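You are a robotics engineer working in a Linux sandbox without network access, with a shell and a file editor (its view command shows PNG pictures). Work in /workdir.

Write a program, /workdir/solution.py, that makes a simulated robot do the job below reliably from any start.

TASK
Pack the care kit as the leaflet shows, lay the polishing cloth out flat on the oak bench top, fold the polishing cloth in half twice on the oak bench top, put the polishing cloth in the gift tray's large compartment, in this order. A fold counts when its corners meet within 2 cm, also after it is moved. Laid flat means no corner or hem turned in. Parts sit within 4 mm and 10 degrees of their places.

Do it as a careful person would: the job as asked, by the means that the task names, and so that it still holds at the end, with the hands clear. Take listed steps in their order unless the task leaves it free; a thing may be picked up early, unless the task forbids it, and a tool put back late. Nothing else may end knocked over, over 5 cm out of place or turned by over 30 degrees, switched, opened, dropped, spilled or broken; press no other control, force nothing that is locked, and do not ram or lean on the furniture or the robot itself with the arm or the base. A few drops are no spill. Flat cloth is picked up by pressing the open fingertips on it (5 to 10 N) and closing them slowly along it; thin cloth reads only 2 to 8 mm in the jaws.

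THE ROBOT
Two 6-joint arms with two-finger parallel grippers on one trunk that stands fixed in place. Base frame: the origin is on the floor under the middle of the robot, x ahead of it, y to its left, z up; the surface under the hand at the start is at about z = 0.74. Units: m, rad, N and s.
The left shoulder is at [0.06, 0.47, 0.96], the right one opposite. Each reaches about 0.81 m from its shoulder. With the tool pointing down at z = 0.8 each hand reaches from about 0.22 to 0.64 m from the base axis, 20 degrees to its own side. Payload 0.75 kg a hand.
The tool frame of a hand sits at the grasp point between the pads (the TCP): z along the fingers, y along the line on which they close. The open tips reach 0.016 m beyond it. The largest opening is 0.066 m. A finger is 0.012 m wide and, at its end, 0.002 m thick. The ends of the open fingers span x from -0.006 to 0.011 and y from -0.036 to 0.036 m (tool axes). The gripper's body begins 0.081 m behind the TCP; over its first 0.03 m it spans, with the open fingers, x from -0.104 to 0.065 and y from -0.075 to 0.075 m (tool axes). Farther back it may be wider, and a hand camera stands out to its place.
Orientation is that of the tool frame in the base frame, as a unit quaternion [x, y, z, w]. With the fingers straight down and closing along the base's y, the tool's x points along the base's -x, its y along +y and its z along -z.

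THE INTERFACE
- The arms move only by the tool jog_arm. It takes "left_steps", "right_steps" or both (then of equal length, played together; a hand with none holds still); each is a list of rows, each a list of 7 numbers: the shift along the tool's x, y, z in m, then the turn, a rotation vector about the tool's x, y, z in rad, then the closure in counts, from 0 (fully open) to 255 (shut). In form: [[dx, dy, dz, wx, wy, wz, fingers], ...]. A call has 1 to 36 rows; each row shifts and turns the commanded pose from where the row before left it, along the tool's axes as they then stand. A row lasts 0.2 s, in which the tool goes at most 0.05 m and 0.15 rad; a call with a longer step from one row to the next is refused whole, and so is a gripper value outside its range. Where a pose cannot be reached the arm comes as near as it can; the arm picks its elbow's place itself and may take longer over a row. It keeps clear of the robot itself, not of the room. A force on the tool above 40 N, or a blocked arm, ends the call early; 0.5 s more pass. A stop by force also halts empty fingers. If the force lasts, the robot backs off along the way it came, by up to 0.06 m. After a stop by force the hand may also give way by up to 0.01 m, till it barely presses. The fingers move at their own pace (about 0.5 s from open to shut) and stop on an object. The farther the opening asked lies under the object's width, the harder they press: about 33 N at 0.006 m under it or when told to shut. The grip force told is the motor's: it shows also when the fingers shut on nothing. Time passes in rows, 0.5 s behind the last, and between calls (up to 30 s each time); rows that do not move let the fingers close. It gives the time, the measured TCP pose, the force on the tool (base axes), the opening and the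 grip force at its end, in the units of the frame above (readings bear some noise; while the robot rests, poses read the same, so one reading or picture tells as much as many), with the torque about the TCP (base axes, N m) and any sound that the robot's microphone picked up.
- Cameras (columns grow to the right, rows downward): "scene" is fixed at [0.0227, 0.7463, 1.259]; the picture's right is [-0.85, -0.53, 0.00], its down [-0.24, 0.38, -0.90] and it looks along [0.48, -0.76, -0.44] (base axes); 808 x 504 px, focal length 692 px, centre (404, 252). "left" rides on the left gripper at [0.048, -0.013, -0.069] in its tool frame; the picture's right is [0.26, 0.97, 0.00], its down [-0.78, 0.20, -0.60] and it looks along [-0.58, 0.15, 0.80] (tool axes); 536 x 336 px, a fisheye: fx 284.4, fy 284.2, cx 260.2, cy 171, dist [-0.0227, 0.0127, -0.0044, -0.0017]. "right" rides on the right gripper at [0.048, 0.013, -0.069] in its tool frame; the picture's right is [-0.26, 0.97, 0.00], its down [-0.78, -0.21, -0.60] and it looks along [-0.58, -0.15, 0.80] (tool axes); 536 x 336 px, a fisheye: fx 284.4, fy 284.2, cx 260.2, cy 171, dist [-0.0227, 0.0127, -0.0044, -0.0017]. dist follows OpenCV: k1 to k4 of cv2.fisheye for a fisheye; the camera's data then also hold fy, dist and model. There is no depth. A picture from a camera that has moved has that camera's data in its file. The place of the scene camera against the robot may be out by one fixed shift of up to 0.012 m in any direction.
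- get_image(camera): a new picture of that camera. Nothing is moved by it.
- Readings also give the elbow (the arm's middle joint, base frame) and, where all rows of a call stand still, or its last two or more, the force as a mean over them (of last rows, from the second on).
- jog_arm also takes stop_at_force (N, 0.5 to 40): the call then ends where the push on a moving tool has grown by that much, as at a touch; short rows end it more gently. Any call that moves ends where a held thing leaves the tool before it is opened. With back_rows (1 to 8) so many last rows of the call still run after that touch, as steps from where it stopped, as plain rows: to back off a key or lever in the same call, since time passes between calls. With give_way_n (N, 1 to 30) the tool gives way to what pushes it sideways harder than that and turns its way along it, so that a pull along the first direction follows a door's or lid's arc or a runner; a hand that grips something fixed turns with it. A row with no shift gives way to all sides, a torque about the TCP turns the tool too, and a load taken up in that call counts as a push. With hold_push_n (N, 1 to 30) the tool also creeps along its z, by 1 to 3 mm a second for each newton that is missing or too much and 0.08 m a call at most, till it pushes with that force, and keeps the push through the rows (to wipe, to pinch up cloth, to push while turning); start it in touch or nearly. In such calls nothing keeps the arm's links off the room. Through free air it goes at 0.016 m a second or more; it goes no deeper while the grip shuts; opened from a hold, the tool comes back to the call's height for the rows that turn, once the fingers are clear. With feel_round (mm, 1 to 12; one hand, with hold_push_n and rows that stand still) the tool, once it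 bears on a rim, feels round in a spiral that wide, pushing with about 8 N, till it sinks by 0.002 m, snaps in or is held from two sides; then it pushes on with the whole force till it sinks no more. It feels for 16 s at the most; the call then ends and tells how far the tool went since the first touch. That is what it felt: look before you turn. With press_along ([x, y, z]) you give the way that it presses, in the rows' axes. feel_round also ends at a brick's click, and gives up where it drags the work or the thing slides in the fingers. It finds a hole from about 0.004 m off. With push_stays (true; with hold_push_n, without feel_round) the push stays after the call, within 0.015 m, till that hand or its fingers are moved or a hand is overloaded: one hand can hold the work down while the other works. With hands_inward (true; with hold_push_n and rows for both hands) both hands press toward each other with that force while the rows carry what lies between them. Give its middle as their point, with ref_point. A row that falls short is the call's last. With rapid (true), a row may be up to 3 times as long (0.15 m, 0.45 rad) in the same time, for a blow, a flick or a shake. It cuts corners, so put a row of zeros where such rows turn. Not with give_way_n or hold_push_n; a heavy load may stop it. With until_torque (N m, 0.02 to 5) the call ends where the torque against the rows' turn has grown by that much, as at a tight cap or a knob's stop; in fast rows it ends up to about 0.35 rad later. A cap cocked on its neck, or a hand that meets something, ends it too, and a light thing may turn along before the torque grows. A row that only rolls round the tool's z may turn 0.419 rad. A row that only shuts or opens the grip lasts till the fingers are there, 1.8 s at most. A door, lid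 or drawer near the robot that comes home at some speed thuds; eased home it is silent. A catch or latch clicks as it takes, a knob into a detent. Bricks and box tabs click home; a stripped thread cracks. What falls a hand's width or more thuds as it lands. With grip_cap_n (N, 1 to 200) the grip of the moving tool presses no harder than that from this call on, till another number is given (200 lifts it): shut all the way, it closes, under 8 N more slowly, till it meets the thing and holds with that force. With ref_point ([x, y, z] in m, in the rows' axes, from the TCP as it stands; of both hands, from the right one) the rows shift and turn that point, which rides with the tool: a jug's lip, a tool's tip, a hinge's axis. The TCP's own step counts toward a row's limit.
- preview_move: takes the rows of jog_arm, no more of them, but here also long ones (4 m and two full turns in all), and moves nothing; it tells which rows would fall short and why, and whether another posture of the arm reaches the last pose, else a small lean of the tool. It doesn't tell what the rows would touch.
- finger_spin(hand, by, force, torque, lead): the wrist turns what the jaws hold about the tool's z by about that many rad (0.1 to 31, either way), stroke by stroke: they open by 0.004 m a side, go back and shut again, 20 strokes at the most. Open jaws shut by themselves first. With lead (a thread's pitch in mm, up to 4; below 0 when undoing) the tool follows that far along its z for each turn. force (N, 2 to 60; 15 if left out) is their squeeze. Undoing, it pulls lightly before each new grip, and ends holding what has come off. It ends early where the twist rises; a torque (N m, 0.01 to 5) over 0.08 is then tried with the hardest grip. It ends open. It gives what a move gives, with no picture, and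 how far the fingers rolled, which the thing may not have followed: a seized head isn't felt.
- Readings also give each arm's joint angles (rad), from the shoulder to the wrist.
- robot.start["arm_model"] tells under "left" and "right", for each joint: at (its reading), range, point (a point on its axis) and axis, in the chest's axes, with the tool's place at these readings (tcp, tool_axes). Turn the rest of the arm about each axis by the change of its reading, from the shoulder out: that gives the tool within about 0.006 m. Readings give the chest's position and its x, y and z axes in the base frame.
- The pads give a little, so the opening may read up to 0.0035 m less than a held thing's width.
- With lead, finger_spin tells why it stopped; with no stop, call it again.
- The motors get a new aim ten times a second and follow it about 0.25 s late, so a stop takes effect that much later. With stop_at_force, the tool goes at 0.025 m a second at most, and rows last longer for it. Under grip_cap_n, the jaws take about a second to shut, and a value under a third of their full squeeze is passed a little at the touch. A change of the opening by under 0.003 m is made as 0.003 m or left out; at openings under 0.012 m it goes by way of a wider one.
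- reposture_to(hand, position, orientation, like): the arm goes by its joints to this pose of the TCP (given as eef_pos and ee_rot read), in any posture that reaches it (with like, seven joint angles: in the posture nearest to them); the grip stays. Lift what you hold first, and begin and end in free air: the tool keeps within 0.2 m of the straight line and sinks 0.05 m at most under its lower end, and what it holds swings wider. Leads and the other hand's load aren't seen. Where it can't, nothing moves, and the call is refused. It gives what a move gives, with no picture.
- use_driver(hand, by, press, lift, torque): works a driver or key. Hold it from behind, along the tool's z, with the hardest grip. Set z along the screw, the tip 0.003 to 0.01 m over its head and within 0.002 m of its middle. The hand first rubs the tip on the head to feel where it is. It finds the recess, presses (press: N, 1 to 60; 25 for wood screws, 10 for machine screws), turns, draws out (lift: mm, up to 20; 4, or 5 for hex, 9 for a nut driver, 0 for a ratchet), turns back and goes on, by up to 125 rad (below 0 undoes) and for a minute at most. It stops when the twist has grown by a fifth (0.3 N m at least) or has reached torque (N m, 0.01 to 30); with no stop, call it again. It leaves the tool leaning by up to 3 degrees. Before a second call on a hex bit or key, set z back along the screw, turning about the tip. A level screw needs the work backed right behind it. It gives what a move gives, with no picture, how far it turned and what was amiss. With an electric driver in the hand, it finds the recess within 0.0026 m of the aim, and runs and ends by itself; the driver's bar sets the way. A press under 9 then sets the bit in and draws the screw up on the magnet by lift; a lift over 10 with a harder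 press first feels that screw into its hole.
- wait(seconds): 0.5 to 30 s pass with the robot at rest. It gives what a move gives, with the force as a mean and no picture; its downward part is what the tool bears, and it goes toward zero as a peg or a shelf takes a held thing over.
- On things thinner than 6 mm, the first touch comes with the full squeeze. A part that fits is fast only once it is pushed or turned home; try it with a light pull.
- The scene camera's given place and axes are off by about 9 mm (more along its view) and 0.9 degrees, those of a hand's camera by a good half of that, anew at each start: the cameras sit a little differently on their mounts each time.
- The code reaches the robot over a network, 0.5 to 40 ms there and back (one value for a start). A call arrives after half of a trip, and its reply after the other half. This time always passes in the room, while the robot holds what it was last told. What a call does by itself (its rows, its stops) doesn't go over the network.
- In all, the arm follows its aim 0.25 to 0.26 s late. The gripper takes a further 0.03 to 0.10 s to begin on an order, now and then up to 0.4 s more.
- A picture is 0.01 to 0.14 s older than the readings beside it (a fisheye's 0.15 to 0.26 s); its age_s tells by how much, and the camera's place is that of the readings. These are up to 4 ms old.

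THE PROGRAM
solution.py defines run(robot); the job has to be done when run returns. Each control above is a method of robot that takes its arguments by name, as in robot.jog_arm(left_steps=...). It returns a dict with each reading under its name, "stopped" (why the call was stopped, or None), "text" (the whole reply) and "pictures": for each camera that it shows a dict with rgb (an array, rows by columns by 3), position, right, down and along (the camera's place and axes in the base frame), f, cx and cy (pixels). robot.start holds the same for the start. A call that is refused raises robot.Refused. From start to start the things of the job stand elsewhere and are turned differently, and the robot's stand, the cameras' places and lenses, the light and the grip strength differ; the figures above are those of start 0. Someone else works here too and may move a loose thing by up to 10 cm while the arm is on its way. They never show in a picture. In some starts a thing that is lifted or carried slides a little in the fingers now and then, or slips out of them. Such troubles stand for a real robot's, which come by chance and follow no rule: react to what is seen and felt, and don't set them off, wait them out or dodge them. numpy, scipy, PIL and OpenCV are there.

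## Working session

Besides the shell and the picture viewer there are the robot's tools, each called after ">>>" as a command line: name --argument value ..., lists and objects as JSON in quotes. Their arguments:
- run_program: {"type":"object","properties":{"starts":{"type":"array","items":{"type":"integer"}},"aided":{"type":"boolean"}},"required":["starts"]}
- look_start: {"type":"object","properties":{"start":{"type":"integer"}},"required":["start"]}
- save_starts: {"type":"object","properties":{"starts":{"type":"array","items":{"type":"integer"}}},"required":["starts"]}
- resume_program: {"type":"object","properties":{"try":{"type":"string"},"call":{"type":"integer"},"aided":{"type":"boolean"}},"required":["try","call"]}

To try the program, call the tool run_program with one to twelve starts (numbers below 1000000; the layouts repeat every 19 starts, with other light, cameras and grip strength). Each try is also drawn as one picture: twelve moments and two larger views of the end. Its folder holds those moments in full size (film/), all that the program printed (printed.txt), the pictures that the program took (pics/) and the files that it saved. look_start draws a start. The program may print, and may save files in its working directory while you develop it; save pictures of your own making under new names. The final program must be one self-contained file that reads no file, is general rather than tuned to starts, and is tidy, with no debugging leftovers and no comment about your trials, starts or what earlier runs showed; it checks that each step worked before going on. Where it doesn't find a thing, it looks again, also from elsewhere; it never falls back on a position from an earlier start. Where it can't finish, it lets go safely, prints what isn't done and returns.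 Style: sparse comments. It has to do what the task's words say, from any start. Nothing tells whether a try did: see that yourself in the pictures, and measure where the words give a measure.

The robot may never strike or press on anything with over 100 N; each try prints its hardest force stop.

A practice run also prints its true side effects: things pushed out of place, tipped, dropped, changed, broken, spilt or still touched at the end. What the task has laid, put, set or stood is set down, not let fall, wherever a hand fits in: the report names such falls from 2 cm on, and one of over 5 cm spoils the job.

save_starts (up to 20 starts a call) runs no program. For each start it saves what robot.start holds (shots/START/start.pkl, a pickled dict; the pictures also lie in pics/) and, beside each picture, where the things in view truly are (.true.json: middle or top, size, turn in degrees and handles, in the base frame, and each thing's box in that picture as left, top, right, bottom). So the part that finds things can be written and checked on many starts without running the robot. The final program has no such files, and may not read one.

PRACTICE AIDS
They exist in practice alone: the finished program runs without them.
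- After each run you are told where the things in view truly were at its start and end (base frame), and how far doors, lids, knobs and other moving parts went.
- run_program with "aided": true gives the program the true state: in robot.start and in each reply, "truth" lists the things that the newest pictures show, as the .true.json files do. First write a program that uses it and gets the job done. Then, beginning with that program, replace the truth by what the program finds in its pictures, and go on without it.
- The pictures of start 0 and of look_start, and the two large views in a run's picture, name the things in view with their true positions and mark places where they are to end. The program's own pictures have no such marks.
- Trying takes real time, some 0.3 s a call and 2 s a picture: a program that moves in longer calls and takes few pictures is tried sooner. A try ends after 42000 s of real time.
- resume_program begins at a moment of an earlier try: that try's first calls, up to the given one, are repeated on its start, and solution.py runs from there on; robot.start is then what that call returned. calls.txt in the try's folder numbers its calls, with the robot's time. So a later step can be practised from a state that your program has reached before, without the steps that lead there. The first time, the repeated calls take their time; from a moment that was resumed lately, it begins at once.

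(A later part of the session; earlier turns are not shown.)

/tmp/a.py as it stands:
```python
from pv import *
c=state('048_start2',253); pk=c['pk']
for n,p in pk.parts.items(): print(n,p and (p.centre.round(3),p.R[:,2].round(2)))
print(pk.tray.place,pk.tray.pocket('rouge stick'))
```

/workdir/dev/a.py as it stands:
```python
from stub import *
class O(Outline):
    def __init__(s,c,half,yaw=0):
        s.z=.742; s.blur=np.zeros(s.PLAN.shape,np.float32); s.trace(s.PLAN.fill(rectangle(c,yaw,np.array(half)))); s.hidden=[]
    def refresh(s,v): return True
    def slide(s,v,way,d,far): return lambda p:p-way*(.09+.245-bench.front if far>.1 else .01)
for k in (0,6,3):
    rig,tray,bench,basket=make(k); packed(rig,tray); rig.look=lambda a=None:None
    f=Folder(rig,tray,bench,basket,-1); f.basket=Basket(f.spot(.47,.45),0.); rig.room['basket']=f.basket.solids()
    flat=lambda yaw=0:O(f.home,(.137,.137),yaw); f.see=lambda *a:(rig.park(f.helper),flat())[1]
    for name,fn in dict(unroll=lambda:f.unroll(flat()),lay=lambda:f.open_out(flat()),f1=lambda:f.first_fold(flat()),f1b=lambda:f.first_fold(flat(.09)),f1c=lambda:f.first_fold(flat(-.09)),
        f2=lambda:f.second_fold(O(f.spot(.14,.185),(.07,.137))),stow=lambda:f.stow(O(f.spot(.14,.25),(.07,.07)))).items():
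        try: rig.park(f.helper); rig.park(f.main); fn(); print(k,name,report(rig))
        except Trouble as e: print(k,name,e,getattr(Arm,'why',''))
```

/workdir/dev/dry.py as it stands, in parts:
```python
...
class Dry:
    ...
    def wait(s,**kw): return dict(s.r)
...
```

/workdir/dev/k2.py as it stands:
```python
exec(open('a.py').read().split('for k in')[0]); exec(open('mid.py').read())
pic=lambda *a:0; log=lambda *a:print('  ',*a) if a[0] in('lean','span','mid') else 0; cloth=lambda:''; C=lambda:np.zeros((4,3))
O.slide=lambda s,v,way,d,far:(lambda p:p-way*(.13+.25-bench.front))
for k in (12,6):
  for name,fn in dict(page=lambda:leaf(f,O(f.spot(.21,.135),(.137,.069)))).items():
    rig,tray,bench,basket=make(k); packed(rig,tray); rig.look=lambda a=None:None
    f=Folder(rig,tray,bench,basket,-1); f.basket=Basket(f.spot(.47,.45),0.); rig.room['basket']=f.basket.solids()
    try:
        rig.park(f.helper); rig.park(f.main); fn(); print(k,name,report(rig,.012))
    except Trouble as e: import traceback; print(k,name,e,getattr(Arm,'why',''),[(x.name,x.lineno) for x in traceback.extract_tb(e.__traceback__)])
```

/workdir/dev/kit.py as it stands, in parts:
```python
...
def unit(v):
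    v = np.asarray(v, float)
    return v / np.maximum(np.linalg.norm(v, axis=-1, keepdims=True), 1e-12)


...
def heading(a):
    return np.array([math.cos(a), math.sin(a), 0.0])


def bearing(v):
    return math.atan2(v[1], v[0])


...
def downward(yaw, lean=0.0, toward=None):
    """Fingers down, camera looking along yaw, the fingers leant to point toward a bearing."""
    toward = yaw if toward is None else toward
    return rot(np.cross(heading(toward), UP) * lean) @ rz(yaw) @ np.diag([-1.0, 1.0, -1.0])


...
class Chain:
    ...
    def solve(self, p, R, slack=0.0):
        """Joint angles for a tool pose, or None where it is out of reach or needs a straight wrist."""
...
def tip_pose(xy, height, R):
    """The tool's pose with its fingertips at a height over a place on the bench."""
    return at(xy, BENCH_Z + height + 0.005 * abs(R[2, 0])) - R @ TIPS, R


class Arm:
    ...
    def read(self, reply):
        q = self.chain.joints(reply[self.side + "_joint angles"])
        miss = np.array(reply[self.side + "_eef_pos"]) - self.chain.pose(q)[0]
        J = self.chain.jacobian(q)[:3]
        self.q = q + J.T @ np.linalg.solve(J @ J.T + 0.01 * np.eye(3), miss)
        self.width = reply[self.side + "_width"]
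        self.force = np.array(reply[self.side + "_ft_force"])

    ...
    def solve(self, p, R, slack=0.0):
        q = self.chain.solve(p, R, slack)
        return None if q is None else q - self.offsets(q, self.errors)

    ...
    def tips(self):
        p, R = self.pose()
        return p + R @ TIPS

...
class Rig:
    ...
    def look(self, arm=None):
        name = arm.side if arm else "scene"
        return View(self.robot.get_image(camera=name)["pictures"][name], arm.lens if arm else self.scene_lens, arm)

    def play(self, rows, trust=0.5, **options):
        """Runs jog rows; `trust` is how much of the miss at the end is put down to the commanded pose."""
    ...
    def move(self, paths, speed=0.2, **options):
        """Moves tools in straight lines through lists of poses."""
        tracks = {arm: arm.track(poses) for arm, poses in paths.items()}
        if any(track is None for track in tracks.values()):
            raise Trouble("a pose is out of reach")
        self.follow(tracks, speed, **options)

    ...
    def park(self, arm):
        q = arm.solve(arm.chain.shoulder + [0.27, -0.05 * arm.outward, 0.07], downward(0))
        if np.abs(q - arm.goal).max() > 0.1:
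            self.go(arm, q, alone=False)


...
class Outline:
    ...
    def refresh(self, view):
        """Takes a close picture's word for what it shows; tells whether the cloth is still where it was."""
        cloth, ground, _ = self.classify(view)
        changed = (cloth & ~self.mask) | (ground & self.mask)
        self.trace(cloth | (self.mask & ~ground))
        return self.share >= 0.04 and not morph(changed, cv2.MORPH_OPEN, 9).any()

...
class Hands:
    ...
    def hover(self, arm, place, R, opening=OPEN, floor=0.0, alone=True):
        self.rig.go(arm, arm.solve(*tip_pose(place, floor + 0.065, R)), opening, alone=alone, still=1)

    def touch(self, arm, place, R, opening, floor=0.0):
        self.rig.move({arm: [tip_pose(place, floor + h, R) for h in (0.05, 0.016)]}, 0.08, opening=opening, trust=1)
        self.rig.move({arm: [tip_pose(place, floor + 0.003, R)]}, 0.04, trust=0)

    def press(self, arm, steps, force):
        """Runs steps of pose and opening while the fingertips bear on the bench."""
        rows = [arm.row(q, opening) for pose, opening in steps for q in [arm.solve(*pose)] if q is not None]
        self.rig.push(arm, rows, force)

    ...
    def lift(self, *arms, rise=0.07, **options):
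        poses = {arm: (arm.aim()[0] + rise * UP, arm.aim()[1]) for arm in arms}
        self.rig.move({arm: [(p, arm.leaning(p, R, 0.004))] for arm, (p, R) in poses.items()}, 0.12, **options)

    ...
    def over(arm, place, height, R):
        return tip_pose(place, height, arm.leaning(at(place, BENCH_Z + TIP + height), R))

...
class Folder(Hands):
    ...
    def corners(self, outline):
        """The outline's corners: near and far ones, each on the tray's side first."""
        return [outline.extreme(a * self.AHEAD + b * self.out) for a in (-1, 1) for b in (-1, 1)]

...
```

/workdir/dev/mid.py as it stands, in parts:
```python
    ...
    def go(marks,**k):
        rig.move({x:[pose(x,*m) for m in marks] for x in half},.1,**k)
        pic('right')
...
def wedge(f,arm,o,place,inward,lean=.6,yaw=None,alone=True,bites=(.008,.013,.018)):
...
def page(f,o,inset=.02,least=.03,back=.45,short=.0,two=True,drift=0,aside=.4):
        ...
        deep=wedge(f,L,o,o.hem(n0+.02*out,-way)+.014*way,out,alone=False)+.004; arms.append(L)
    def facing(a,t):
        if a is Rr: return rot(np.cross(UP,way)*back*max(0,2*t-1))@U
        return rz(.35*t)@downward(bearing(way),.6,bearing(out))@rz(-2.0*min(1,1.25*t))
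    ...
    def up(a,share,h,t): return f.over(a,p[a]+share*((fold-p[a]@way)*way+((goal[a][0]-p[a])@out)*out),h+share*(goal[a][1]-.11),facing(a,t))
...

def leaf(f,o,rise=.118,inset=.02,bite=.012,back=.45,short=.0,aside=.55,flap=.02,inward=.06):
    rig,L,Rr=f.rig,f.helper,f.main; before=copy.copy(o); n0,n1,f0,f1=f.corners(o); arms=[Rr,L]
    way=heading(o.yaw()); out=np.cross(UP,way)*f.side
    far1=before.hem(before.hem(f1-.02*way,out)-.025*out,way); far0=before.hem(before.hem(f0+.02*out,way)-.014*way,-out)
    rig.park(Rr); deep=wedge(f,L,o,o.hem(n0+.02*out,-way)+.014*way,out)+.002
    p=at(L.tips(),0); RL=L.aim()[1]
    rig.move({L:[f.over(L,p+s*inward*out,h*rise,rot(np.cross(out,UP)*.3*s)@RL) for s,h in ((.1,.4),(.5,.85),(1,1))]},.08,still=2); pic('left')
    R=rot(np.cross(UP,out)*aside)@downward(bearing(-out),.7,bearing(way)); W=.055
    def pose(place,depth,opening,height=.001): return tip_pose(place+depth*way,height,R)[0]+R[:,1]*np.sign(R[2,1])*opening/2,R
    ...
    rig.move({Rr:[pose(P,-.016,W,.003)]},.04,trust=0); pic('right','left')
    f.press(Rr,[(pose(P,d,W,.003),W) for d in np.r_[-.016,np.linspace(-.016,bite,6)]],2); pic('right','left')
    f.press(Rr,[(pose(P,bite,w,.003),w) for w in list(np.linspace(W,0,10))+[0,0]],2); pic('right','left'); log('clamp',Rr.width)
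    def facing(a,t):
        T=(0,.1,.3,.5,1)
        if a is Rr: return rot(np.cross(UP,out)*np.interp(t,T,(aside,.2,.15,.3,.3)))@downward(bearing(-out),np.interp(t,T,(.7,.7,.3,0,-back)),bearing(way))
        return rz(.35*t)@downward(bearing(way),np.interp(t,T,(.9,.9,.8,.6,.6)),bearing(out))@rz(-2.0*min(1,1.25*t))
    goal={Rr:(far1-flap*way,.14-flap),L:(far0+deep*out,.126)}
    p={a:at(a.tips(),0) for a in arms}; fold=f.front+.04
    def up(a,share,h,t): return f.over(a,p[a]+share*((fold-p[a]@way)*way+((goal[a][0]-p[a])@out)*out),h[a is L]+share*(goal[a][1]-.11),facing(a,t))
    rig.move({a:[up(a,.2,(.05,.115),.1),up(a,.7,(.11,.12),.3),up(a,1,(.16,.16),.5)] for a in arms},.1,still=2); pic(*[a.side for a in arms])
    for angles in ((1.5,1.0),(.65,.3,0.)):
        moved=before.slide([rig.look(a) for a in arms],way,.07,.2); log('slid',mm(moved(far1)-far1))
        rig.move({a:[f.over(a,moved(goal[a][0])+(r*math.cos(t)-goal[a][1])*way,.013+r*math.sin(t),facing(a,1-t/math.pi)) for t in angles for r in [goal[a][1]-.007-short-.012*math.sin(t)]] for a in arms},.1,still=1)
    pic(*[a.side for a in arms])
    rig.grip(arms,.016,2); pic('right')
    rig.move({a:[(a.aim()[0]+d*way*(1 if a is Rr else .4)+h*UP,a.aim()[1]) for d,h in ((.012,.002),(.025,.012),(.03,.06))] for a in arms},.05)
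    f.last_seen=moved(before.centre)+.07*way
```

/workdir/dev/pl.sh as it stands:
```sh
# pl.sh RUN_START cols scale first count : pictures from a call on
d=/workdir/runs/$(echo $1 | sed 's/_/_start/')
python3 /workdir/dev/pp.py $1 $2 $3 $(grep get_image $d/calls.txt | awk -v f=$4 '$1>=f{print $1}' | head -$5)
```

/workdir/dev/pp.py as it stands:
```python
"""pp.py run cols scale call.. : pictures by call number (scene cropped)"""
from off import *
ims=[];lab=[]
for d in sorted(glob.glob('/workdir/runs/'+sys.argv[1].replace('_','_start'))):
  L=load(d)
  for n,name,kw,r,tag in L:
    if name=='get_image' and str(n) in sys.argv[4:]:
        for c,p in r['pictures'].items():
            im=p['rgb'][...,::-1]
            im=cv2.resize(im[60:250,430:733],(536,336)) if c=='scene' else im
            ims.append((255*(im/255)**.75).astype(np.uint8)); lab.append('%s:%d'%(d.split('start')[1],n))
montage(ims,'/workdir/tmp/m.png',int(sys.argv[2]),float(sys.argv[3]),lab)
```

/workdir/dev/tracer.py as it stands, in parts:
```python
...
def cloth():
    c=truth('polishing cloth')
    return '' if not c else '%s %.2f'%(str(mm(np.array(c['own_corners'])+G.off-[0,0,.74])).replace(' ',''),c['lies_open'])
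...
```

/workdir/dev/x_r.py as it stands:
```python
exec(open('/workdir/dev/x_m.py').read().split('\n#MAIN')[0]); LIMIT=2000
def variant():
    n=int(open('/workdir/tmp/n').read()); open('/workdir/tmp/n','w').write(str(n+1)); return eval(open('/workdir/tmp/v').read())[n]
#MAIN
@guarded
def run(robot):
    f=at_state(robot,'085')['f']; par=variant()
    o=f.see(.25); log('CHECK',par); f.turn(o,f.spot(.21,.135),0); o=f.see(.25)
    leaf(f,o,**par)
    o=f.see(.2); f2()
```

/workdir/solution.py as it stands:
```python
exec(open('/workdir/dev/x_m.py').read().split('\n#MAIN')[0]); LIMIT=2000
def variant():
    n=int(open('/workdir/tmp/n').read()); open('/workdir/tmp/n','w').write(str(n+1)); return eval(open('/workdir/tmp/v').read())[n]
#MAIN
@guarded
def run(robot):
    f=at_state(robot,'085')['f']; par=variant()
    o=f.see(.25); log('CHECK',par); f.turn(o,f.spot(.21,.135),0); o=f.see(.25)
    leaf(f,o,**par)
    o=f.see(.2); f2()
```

>>> resume_program --try "085_start12" --call 154 --aided true

```text
start 12: the program ran to its end; ended at 412 s after 60 calls; force stops 0; side effects: care basket was pushed out of place; picture: runs/096_start12/film.png
truly, at the start (base frame, m): silver dip jar middle [0.455, 0.251, 0.772], turned -118.0 degrees; gem wash bottle middle [0.636, 0.231, 0.755], turned -93.0 degrees; rouge stick middle [0.391, 0.206, 0.769], turned 108.0 degrees; polish stick middle [0.277, 0.283, 0.772], turned 47.0 degrees; buffing block middle [0.34, 0.315, 0.768], turned -17.0 degrees; polishing cloth middle [0.513, -0.402, 0.759], its own corners [[0.621, -0.333, 0.781], [0.442, -0.305, 0.745], [0.402, -0.459, 0.745], [0.583, -0.478, 0.747]], 41% lying open; oak bench top top [0.645, 0.085, 0.74], turned -90.0 degrees; gift tray's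 large compartment top [0.396, 0.085, 0.745], turned -90.0 degrees; care goods board middle [0.44, 0.265, 0.744], turned -90.0 degrees; gift tray middle [0.43, 0.085, 0.753], turned -90.0 degrees; small basket middle [0.51, -0.4, 0.77], turned -105.0 degrees
truly, at the end (base frame, m): silver dip jar middle [0.455, 0.251, 0.772], turned -118.0 degrees; gem wash bottle middle [0.636, 0.231, 0.755], turned -93.0 degrees; rouge stick middle [0.391, 0.206, 0.769], turned 108.0 degrees; polish stick middle [0.277, 0.283, 0.772], turned 47.0 degrees; buffing block middle [0.34, 0.315, 0.768], turned -17.0 degrees; polishing cloth middle [0.366, -0.162, 0.746], its own corners [[0.409, -0.241, 0.741], [0.417, -0.228, 0.76], [0.434, -0.236, 0.741], [0.408, -0.239, 0.743]], 28% lying open; oak bench top top [0.645, 0.085, 0.74], turned -90.0 degrees; gift tray's large compartment top [0.396, 0.085, 0.745], turned -90.0 degrees; gift tray middle [0.43, 0.085, 0.753], turned -90.0 degrees; care goods board middle [0.44, 0.265, 0.744], turned -90.0 degrees
```

```bash
cd /workdir; cat runs/096_start12/log.txt | cut -c1-200 | tail -n +5; cd dev; sh pl.sh 096_12 4 0.66 181 20
```

```text
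 179  365  wedge [340, -82, 0] [1, -19, 7] 2.2 [[609,-220,1],[334,-219,1],[333,-219,10],[607,-219,5]] 0.50
 181  368  pic [339, -155, 94] [323, -422, 276] [[597,-204,1],[323,-224,1],[323,-237,8],[594,-203,5]] 0.43
 183  374  K [332, -221, 0] [332, -228, 0] [330, -208, 0] [[597,-204,1],[323,-224,1],[323,-237,8],[594,-203,5]] 0.43
 187  377  pic [339, -155, 94] [336, -216, 22] [[597,-204,1],[323,-224,1],[323,-237,8],[594,-203,5]] 0.43
 190  379  pic [338, -155, 93] [362, -220, 22] [[597,-203,1],[336,-227,1],[330,-247,13],[594,-202,5]] 0.44
 193  382  pic [338, -155, 93] [347, -209, 8] [[592,-204,1],[334,-213,0],[327,-249,11],[590,-203,5]] 0.44
 193  382  clamp 0.004
 196  389  pic [287, -93, 172] [288, -189, 174] [[417,-236,1],[278,-202,174],[286,-205,203],[415,-234,6]] 0.28
 198  389  slid [-185, -18, 0]
 201  392  slid [-183, -16, 0]
 204  395  pic [409, -114, 20] [396, -209, 13] [[412,-238,1],[388,-224,15],[407,-227,36],[411,-236,3]] 0.24
 206  396  pic [413, -109, 14] [396, -212, 12] [[413,-238,1],[392,-222,17],[417,-227,37],[411,-236,3]] 0.24
 214  411  see@207  share 0.27 c[373, -162] short 109  w16.2/66.0 [[413,-238,1],[421,-225,20],[438,-233,1],[412,-236,3]] 0.28
 214  411  F2 [[25, 5, 0], [-1, 2, 2], [8, 13, 19]] 26
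```

View /workdir/tmp/m.png

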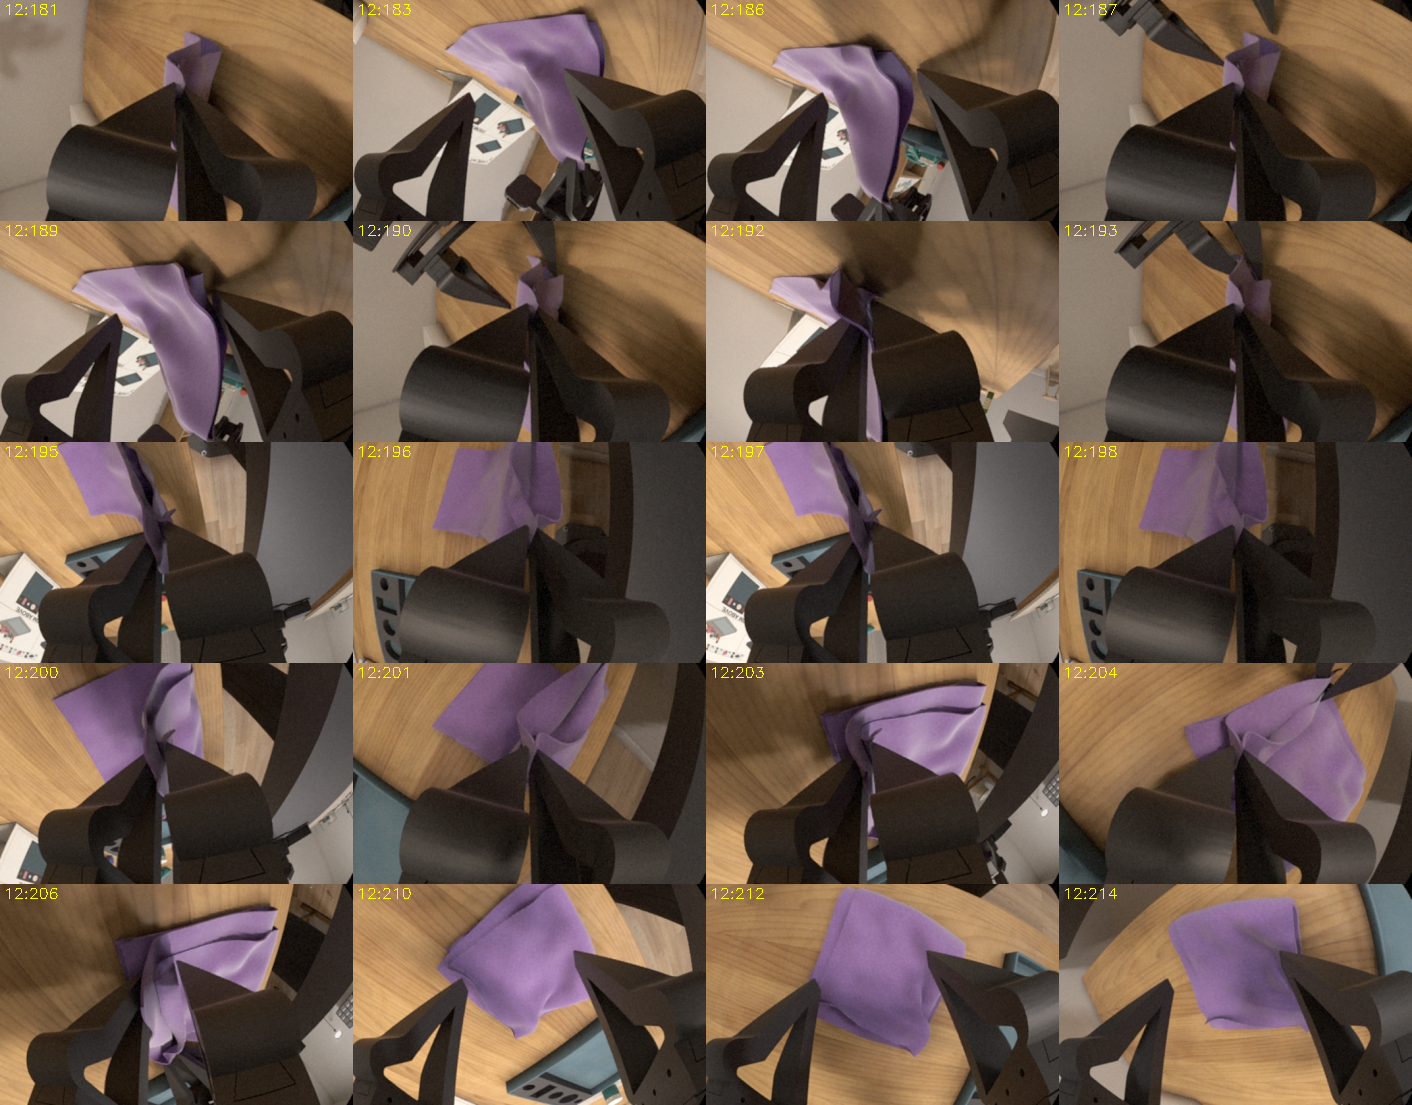

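```bash
cd /workdir/dev; python3 - <<'E'
s=open('mid.py').read()
a=s.index("def leaf("); b=s.index("    def facing",a)
s=s[:a]+'''def leaf(f,o,rise=.112,inset=.035,bite=.016,back=.45,short=.0,aside=.5,flap=.022,inward=.055,lean=.75,stop=False):
    rig,L,Rr=f.rig,f.helper,f.main; before=copy.copy(o); n0,n1,f0,f1=f.corners(o); arms=[Rr,L]
    way=heading(o.yaw()); out=np.cross(UP,way)*f.side
    far1=before.hem(before.hem(f1-.02*way,out)-.025*out,way); far0=before.hem(before.hem(f0+.02*out,way)-.014*way,-out)
    rig.park(Rr); deep=wedge(f,L,o,o.hem(n0+.02*out,-way)+.014*way,out)+.002
    p=at(L.tips(),0); RL=L.aim()[1]
    def left(s,h): return f.over(L,p+s*inward*out,h*rise,rot(np.cross(out,UP)*.3)@RL)
    rig.move({L:[left(.1,.4)]},.08,still=1,trust=1)
    rig.move({L:[left(.5,.85),left(1,1)]},.08,still=2); pic('left')
    W=.055
    def pose(place,depth,opening,height=.003,tilt=aside):
        R=rot(np.cross(UP,out)*tilt)@downward(bearing(-out),lean,bearing(way))
        return tip_pose(place+depth*way,height,R)[0]+R[:,1]*np.sign(R[2,1])*opening/2,R
    rig.go(Rr,Rr.solve(*pose(n1+.01*out,-.005,W,.05)),W,alone=False,still=1)
    o.refresh(rig.look(Rr)); K=f.corners(o)[1]; P=K+inset*unit(at(L.tips(),0)-.014*way-K); log('K',mm(n1),mm(K),mm(P),cloth())
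    rig.move({Rr:[pose(P,-.025,W,h) for h in (.03,.014)]},.08,trust=1)
    rig.move({Rr:[pose(P,-.025,W,.005)]},.04,trust=0); pic('right','left')
    f.press(Rr,[(pose(P,d,W),W) for d in np.r_[-.025,np.linspace(-.025,bite,8)]],2); pic('right','left')
    rig.move({L:[left(.5,.85),left(.1,.4),left(0,.2)]},.08,still=2); pic('right','left')
    f.press(Rr,[(pose(P,bite,w),w) for w in list(np.linspace(W,0,10))+[0,0]],2); pic('right','left'); log('clamp',Rr.width)
    if stop: return
'''+s[b:]
s=s.replace("(.7,.7,.3,0,-back)","(lean,.7,.3,0,-back)").replace("up(a,.2,(.05,.115),.1),up(a,.7,(.11,.12),.3)","up(a,.2,(.05,.05),.1),up(a,.7,(.11,.11),.3)")
open('mid.py','w').write(s)
E
python3 k2.py; echo 0 > ../tmp/n
```

```text
12 page {'apart': 7, 'trunk': 12, 'tray': 8}
6 page {'apart': 7, 'trunk': 1, 'tray': 8}
```

>>> resume_program --try "085_start12" --call 154 --aided true

```text
start 12: the program ran to its end; ended at 417 s after 64 calls; force stops 0; side effects: care basket was pushed out of place; picture: runs/097_start12/film.png
truly, at the start (base frame, m): silver dip jar middle [0.455, 0.251, 0.772], turned -118.0 degrees; gem wash bottle middle [0.636, 0.231, 0.755], turned -93.0 degrees; rouge stick middle [0.391, 0.206, 0.769], turned 108.0 degrees; polish stick middle [0.277, 0.283, 0.772], turned 47.0 degrees; buffing block middle [0.34, 0.315, 0.768], turned -17.0 degrees; polishing cloth middle [0.513, -0.402, 0.759], its own corners [[0.621, -0.333, 0.781], [0.442, -0.305, 0.745], [0.402, -0.459, 0.745], [0.583, -0.478, 0.747]], 41% lying open; oak bench top top [0.645, 0.085, 0.74], turned -90.0 degrees; gift tray's large compartment top [0.396, 0.085, 0.745], turned -90.0 degrees; care goods board middle [0.44, 0.265, 0.744], turned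 -90.0 degrees; gift tray middle [0.43, 0.085, 0.753], turned -90.0 degrees; small basket middle [0.51, -0.4, 0.77], turned -105.0 degrees
truly, at the end (base frame, m): silver dip jar middle [0.455, 0.251, 0.772], turned -118.0 degrees; gem wash bottle middle [0.636, 0.231, 0.755], turned -93.0 degrees; rouge stick middle [0.391, 0.206, 0.769], turned 108.0 degrees; polish stick middle [0.277, 0.283, 0.772], turned 47.0 degrees; buffing block middle [0.34, 0.315, 0.768], turned -17.0 degrees; polishing cloth middle [0.358, -0.167, 0.746], its own corners [[0.413, -0.233, 0.741], [0.408, -0.234, 0.755], [0.423, -0.24, 0.741], [0.411, -0.231, 0.743]], 28% lying open; oak bench top top [0.645, 0.085, 0.74], turned -90.0 degrees; gift tray's large compartment top [0.396, 0.085, 0.745], turned -90.0 degrees; gift tray middle [0.43, 0.085, 0.753], turned -90.0 degrees; care goods board middle [0.44, 0.265, 0.744], turned -90.0 degrees
```

```bash
cd /workdir; cat runs/097_start12/log.txt | cut -c1-200 | tail -n +5; cd dev; sh pl.sh 097_12 4 0.66 186 20
```

```text
 176  360    near left tray 1
 179  365  wedge [344, -78, 0] [3, -18, 8] 2.2 [[613,-215,1],[338,-216,1],[337,-216,10],[611,-214,5]] 0.51
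 182  370  pic [347, -151, 113] [322, -421, 276] [[592,-198,1],[321,-190,1],[318,-216,9],[589,-197,5]] 0.40
 184  375  K [334, -215, 0] [341, -206, 0] [336, -171, 0] [[592,-198,1],[321,-190,1],[318,-214,8],[589,-197,5]] 0.40
 188  378  pic [346, -151, 113] [330, -180, 25] [[592,-198,1],[321,-190,1],[319,-213,9],[589,-197,5]] 0.40
 191  381  pic [346, -151, 113] [369, -179, 25] [[592,-198,1],[335,-187,1],[324,-205,6],[589,-197,5]] 0.39
 194  384  pic [347, -96, 26] [370, -179, 25] [[592,-198,1],[333,-185,1],[321,-212,14],[589,-197,5]] 0.47
 197  387  pic [347, -96, 26] [358, -172, 10] [[592,-198,1],[337,-188,8],[328,-212,25],[589,-197,5]] 0.46
 197  387  clamp 0.0025
 200  393  pic [284, -88, 186] [281, -178, 175] [[405,-227,1],[279,-198,191],[287,-214,208],[403,-225,6]] 0.26
 202  393  slid [-199, -12, 0]
 205  397  slid [-200, -11, 0]
 208  400  pic [389, -104, 20] [380, -195, 13] [[409,-226,1],[386,-215,28],[402,-225,40],[408,-224,3]] 0.23
 210  401  pic [403, -93, 11] [382, -204, 12] [[411,-229,1],[394,-222,31],[408,-231,36],[409,-228,3]] 0.25
 218  416  see@211  share 0.27 c[365, -164] short 105  w16.2/65.8 [[417,-230,1],[412,-231,15],[427,-237,1],[415,-228,3]] 0.28
 218  416  F2 [[10, -7, 0], [-2, 2, 2], [-5, -1, 14]] 16
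```

View /workdir/tmp/m.png

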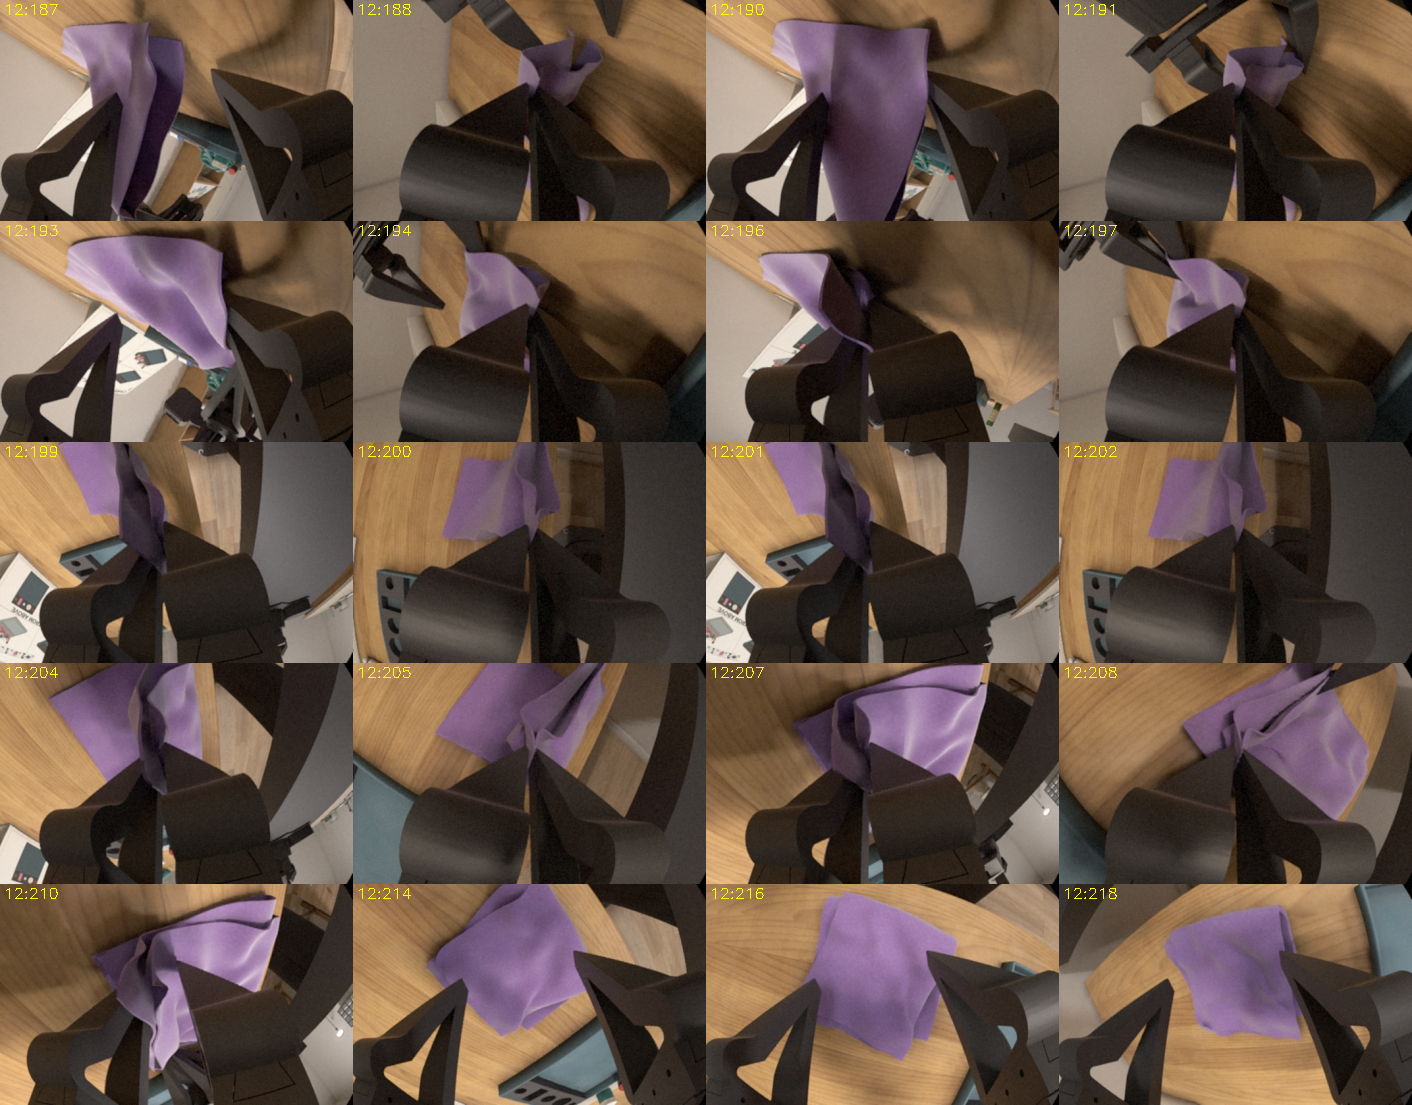

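```bash
cd /workdir/dev; python3 - <<'E'
s=open('mid.py').read()
a=s.index("def leaf("); b=s.index("    def facing",a)
s=s[:a]+'''def leaf(f,o,rise=.05,inset=.025,bite=.016,back=.45,short=.0,aside=.45,flap=.022,inward=.008,lean=.75,entry=.045,stop=False):
    rig,L,Rr=f.rig,f.helper,f.main; before=copy.copy(o); n0,n1,f0,f1=f.corners(o); arms=[Rr,L]
    way=heading(o.yaw()); out=np.cross(UP,way)*f.side
    far1=before.hem(before.hem(f1-.02*way,out)-inset*out,way); far0=before.hem(before.hem(f0+.02*out,way)-.014*way,-out)
    rig.park(Rr); deep=wedge(f,L,o,o.hem(n0+.02*out,-way)+.014*way,out)+.002
    p=at(L.tips(),0); RL=L.aim()[1]
    def left(s,h): return f.over(L,p+s*inward*out,h*rise,rot(np.cross(out,UP)*.3)@RL)
    rig.move({L:[left(.5,.8)]},.08,still=1,trust=1)
    rig.move({L:[left(1,1)]},.08,still=1); pic('left')
    W=.055
    def pose(place,depth,opening,height=.003,tilt=aside):
        R=rot(np.cross(UP,out)*tilt)@downward(bearing(-out),lean,bearing(way))
        return tip_pose(place+depth*way,height,R)[0]+R[:,1]*np.sign(R[2,1])*opening/2,R
    P=o.hem(p+entry*out,-way); K=o.hem(o.hem(n1+.02*way,out)-inset*out,-way); log('K',mm(P),mm(K))
    rig.go(Rr,Rr.solve(*pose(K+.02*out,-.02,W,.05)),W,alone=False,still=1); pic('right')
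    rig.move({Rr:[pose(P,-.02,W,h) for h in (.025,.014)]},.08,trust=1)
    rig.move({Rr:[pose(P,-.02,W,.005)]},.04,trust=0); pic('right','left')
    f.press(Rr,[(pose(P,d,W),W) for d in np.r_[-.02,np.linspace(-.02,bite,7)]],2); pic('right','left')
    f.press(Rr,[(pose(x,bite,W),W) for x in np.linspace(P,K,9)],2); pic('right','left')
    f.press(Rr,[(pose(K,bite,w),w) for w in list(np.linspace(W,0,10))+[0,0]],2); pic('right','left'); log('clamp',Rr.width)
    if stop: return
'''+s[b:]
open('mid.py','w').write(s)
E
python3 k2.py; echo 0 > ../tmp/n
```

```text
12 page {'apart': 0, 'tray': 8}
6 page {'apart': 0, 'trunk': 0, 'tray': 8}
```

>>> resume_program --try "085_start12" --call 154 --aided true

```text
start 12: the program ran to its end; ended at 414 s after 64 calls; force stops 0; side effects: care basket was pushed out of place; picture: runs/098_start12/film.png
truly, at the start (base frame, m): silver dip jar middle [0.455, 0.251, 0.772], turned -118.0 degrees; gem wash bottle middle [0.636, 0.231, 0.755], turned -93.0 degrees; rouge stick middle [0.391, 0.206, 0.769], turned 108.0 degrees; polish stick middle [0.277, 0.283, 0.772], turned 47.0 degrees; buffing block middle [0.34, 0.315, 0.768], turned -17.0 degrees; polishing cloth middle [0.513, -0.402, 0.759], its own corners [[0.621, -0.333, 0.781], [0.442, -0.305, 0.745], [0.402, -0.459, 0.745], [0.583, -0.478, 0.747]], 41% lying open; oak bench top top [0.645, 0.085, 0.74], turned -90.0 degrees; gift tray's large compartment top [0.396, 0.085, 0.745], turned -90.0 degrees; care goods board middle [0.44, 0.265, 0.744], turned -90.0 degrees; gift tray middle [0.43, 0.085, 0.753], turned -90.0 degrees; small basket middle [0.51, -0.4, 0.77], turned -105.0 degrees
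truly, at the end (base frame, m): silver dip jar middle [0.455, 0.251, 0.772], turned -118.0 degrees; gem wash bottle middle [0.636, 0.231, 0.755], turned -93.0 degrees; rouge stick middle [0.391, 0.206, 0.769], turned 108.0 degrees; polish stick middle [0.277, 0.283, 0.772], turned 47.0 degrees; buffing block middle [0.34, 0.315, 0.768], turned -17.0 degrees; polishing cloth middle [0.342, -0.138, 0.746], its own corners [[0.393, -0.225, 0.741], [0.395, -0.198, 0.77], [0.396, -0.203, 0.747], [0.388, -0.221, 0.748]], 27% lying open; oak bench top top [0.645, 0.085, 0.74], turned -90.0 degrees; gift tray's large compartment top [0.396, 0.085, 0.745], turned -90.0 degrees; gift tray middle [0.43, 0.085, 0.753], turned -90.0 degrees; care goods board middle [0.44, 0.265, 0.744], turned -90.0 degrees
```

```bash
cd /workdir; cat runs/098_start12/log.txt | cut -c1-200 | tail -n +5; cd dev; sh pl.sh 098_12 4 0.66 186 20
```

```text
 176  360    near left tray 1
 179  365  wedge [344, -78, 0] [2, -17, 8] 2.2 [[613,-216,1],[337,-215,1],[336,-216,10],[611,-215,5]] 0.51
 182  368  pic [345, -102, 50] [323, -421, 276] [[611,-217,1],[336,-213,1],[333,-214,9],[608,-215,5]] 0.50
 182  368  K [336, -140, 0] [342, -201, 0]
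 184  373  pic [345, -102, 50] [342, -230, 71] [[611,-217,1],[336,-213,1],[333,-214,9],[608,-215,5]] 0.50
 184  373    arms apart -1
 188  376  pic [345, -102, 50] [336, -146, 25] [[611,-217,1],[336,-213,1],[333,-214,9],[608,-215,5]] 0.50
 191  379  pic [345, -102, 50] [370, -146, 26] [[610,-216,1],[335,-211,1],[333,-212,9],[608,-215,5]] 0.50
 194  381  pic [345, -102, 50] [379, -199, 24] [[610,-216,1],[340,-220,6],[342,-222,19],[608,-215,5]] 0.49
 197  384  pic [345, -102, 51] [365, -214, 7] [[608,-217,1],[343,-217,23],[342,-216,31],[605,-216,5]] 0.50
 197  384  clamp 0.0032
 200  391  pic [291, -83, 179] [282, -185, 174] [[398,-222,1],[281,-187,200],[284,-185,205],[394,-221,5]] 0.25
 202  391  slid [-205, -5, 0]
 205  394  slid [-207, 1, 0]
 208  397  pic [395, -91, 16] [372, -187, 14] [[398,-220,1],[382,-190,37],[386,-187,41],[393,-216,7]] 0.26
 210  398  pic [395, -91, 15] [374, -187, 13] [[397,-222,1],[388,-191,39],[394,-188,41],[392,-218,8]] 0.26
 218  414  see@211  share 0.26 c[346, -137] short 106  w16.2/65.9 [[397,-222,1],[399,-195,30],[400,-200,7],[392,-218,8]] 0.27
 218  414  F2 [[3, 22, 6], [-5, 4, 7], [2, 27, 29]] 27
```

View /workdir/tmp/m.png

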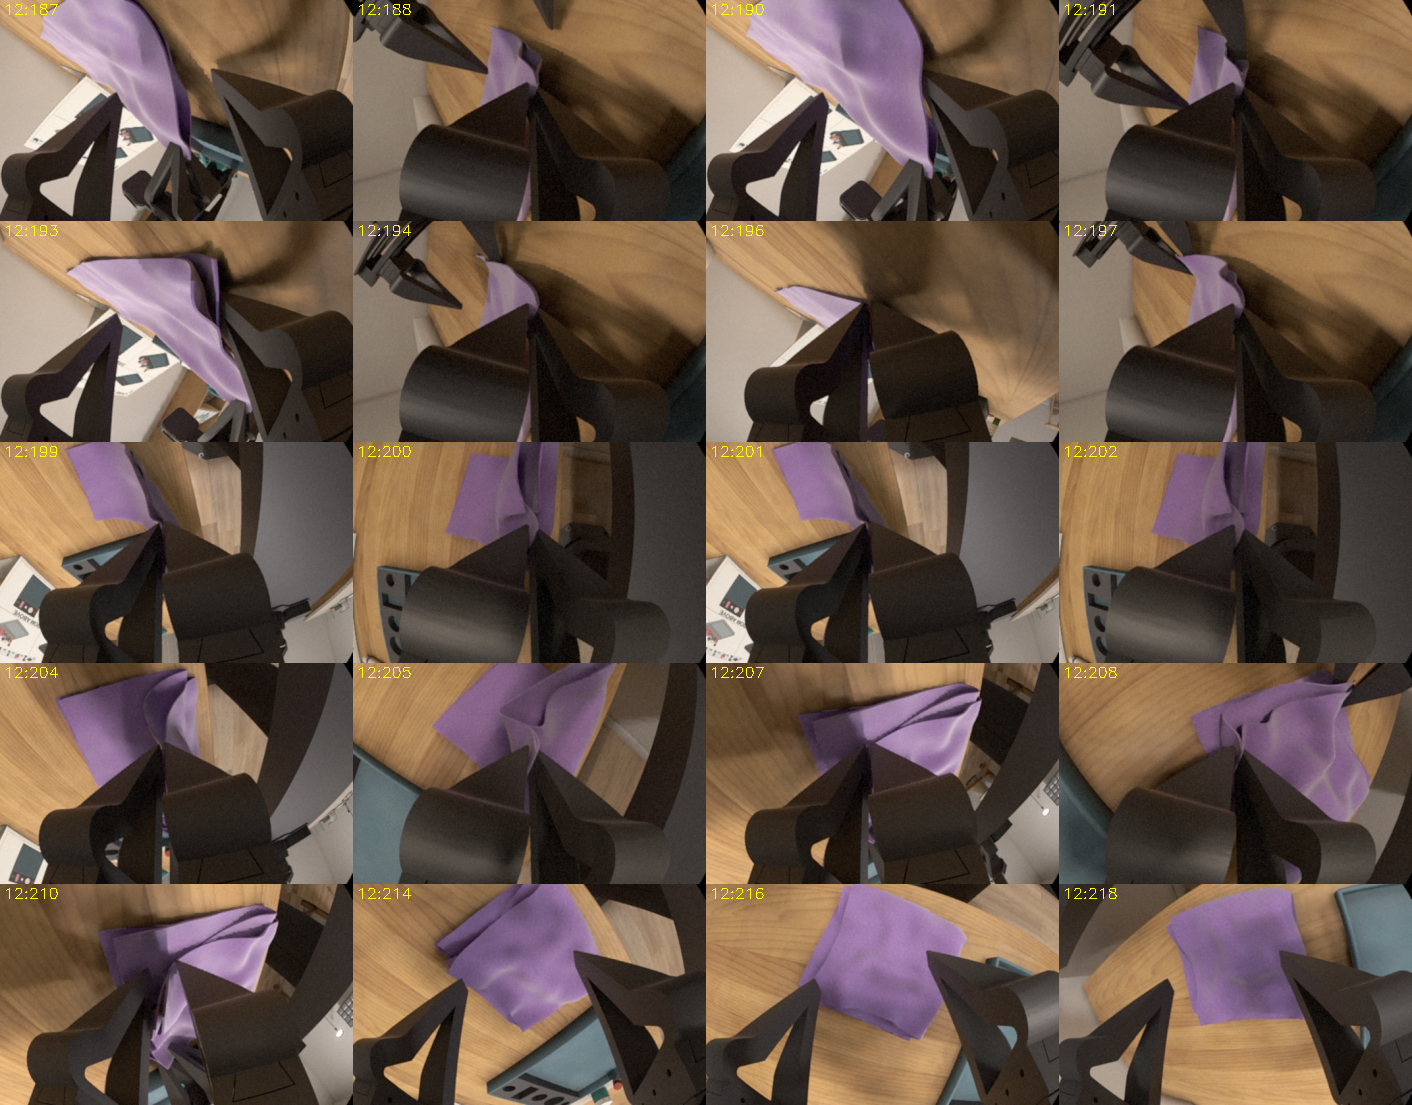

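```bash
cd /workdir/dev
python3 - <<'E'
s=open('mid.py').read()
a=s.index("    rig.move({Rr:[pose(P,-.02,W,.005)]}"); b=s.index("    if stop: return",a)
s=s[:a]+'''    rig.move({Rr:[pose(P,-.02,W,H),pose(P,bite,W,H),pose(K,bite,W,H)]},.04,still=1); pic('right','left')
    rig.play({Rr:[Rr.row(Rr.solve(*pose(K,bite,w,H)),w) for w in list(np.linspace(W,0,10))+[0,0]]}); pic('right','left'); log('clamp',Rr.width)
'''+s[b:]
s=s.replace("rise=.05,inset=.025,bite=.016,back=.45,short=.0,aside=.45,flap=.022,inward=.008,lean=.75,entry=.045,","rise=.055,inset=.025,bite=.014,back=.7,short=.0,aside=.45,flap=.017,inward=.009,lean=.75,entry=.042,H=.007,W=.05,").replace("    W=.055\n","")
s=s.replace("fold=f.front+.04\n","fold=f.front+.06\n")
open('mid.py','w').write(s)
s=open('x_r.py').read()
s+='''    G.rec.wait(seconds=10); f.rig.look(f.main); f2('wait')
    R=downward(0); p=f.corners(o)[3]; p=p+.012*unit(o.centre-p); f.hover(f.main,p,R,.012,.02); f.touch(f.main,p,R,.012,.004); f.press(f.main,[(f.main.aim(),.012)]*10,8); pic('right'); f.lift(f.main); f.rig.look(f.main); f2('pressed')
'''
open('x_r.py','w').write(s)
E
python3 k2.py; echo 0 > ../tmp/n; cp x_r.py ../solution.py
```

```text
12 page a pose is out of reach ('right', 0, [479, -203, 769], 'from', array([ 0.4 ,  1.18,  0.76,  0.46,  1.81, -1.32]), 'to', None) [('<module>', 9), ('<lambda>', 5), ('leaf', 122), ('move', 583)]
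6 page {'apart': -3, 'trunk': 2, 'tray': 8}
```

>>> resume_program --try "085_start12" --call 154 --aided true

```text
start 12: the program ran to its end; ended at 433 s after 67 calls; force stops 0; side effects: care basket was pushed out of place; picture: runs/099_start12/film.png
truly, at the start (base frame, m): silver dip jar middle [0.455, 0.251, 0.772], turned -118.0 degrees; gem wash bottle middle [0.636, 0.231, 0.755], turned -93.0 degrees; rouge stick middle [0.391, 0.206, 0.769], turned 108.0 degrees; polish stick middle [0.277, 0.283, 0.772], turned 47.0 degrees; buffing block middle [0.34, 0.315, 0.768], turned -17.0 degrees; polishing cloth middle [0.513, -0.402, 0.759], its own corners [[0.621, -0.333, 0.781], [0.442, -0.305, 0.745], [0.402, -0.459, 0.745], [0.583, -0.478, 0.747]], 41% lying open; oak bench top top [0.645, 0.085, 0.74], turned -90.0 degrees; gift tray's large compartment top [0.396, 0.085, 0.745], turned -90.0 degrees; care goods board middle [0.44, 0.265, 0.744], turned -90.0 degrees; gift tray middle [0.43, 0.085, 0.753], turned -90.0 degrees; small basket middle [0.51, -0.4, 0.77], turned -105.0 degrees
truly, at the end (base frame, m): silver dip jar middle [0.455, 0.251, 0.772], turned -118.0 degrees; gem wash bottle middle [0.636, 0.231, 0.755], turned -93.0 degrees; rouge stick middle [0.391, 0.206, 0.769], turned 108.0 degrees; polish stick middle [0.277, 0.283, 0.772], turned 47.0 degrees; buffing block middle [0.34, 0.315, 0.768], turned -17.0 degrees; polishing cloth middle [0.374, -0.133, 0.746], its own corners [[0.431, -0.211, 0.741], [0.432, -0.2, 0.751], [0.432, -0.199, 0.743], [0.428, -0.209, 0.743]], 27% lying open; oak bench top top [0.645, 0.085, 0.74], turned -90.0 degrees; gift tray's large compartment top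 [0.396, 0.085, 0.745], turned -90.0 degrees; gift tray middle [0.43, 0.085, 0.753], turned -90.0 degrees; care goods board middle [0.44, 0.265, 0.744], turned -90.0 degrees; small basket middle [0.719, -0.478, 0.77], turned -90.0 degrees
```

```bash
cd /workdir; cat runs/099_start12/log.txt | cut -c1-200 | tail -n +5; cd dev; sh pl.sh 099_12 4 0.66 186 20
```

```text
 176  360    near left tray 1
 179  365  wedge [343, -77, 0] [2, -18, 7] 2.2 [[611,-217,1],[335,-215,1],[334,-216,10],[608,-216,5]] 0.51
 182  368  pic [344, -103, 56] [323, -421, 277] [[607,-216,1],[332,-212,1],[330,-213,8],[605,-214,5]] 0.49
 182  368  K [333, -137, 0] [338, -201, 0]
 184  373  pic [344, -103, 56] [335, -229, 68] [[607,-216,1],[332,-212,1],[330,-213,8],[605,-214,5]] 0.49
 184  373    arms apart -3
 185  376    arms apart 0
 188  379  pic [344, -104, 56] [368, -206, 25] [[607,-216,1],[337,-220,6],[339,-223,19],[605,-214,5]] 0.49
 191  382  pic [344, -104, 56] [352, -204, 9] [[605,-215,1],[334,-220,14],[335,-221,18],[603,-214,5]] 0.50
 191  382  clamp 0.0028
 194  389  pic [310, -85, 179] [305, -185, 176] [[432,-211,1],[302,-203,192],[306,-200,194],[430,-209,6]] 0.26
 196  389  slid [-172, 9, 0]
 199  392  slid [-175, 11, 0]
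 202  395  pic [425, -82, 16] [410, -182, 12] [[428,-210,1],[421,-200,24],[424,-197,23],[426,-208,3]] 0.26
 204  396  pic [427, -82, 17] [411, -181, 14] [[432,-208,1],[425,-199,28],[431,-195,20],[429,-207,4]] 0.26
 212  412  see@205  share 0.26 c[376, -131] short 103  w16.2/65.5 [[435,-208,1],[437,-197,15],[436,-195,3],[433,-206,4]] 0.27
 212  412  F2 [[1, 13, 2], [-2, 2, 3], [2, 11, 14]] 13
 214  423  wait [[1, 13, 2], [-2, 2, 3], [2, 11, 14]] 13
 219  430  pic [325, 421, 279] [430, -194, 8] [[437,-207,1],[437,-196,3],[438,-194,2],[434,-205,2]] 0.26
 221  432  pressed [[1, 12, 2], [-3, 2, 2], [1, 11, 10]] 12
```

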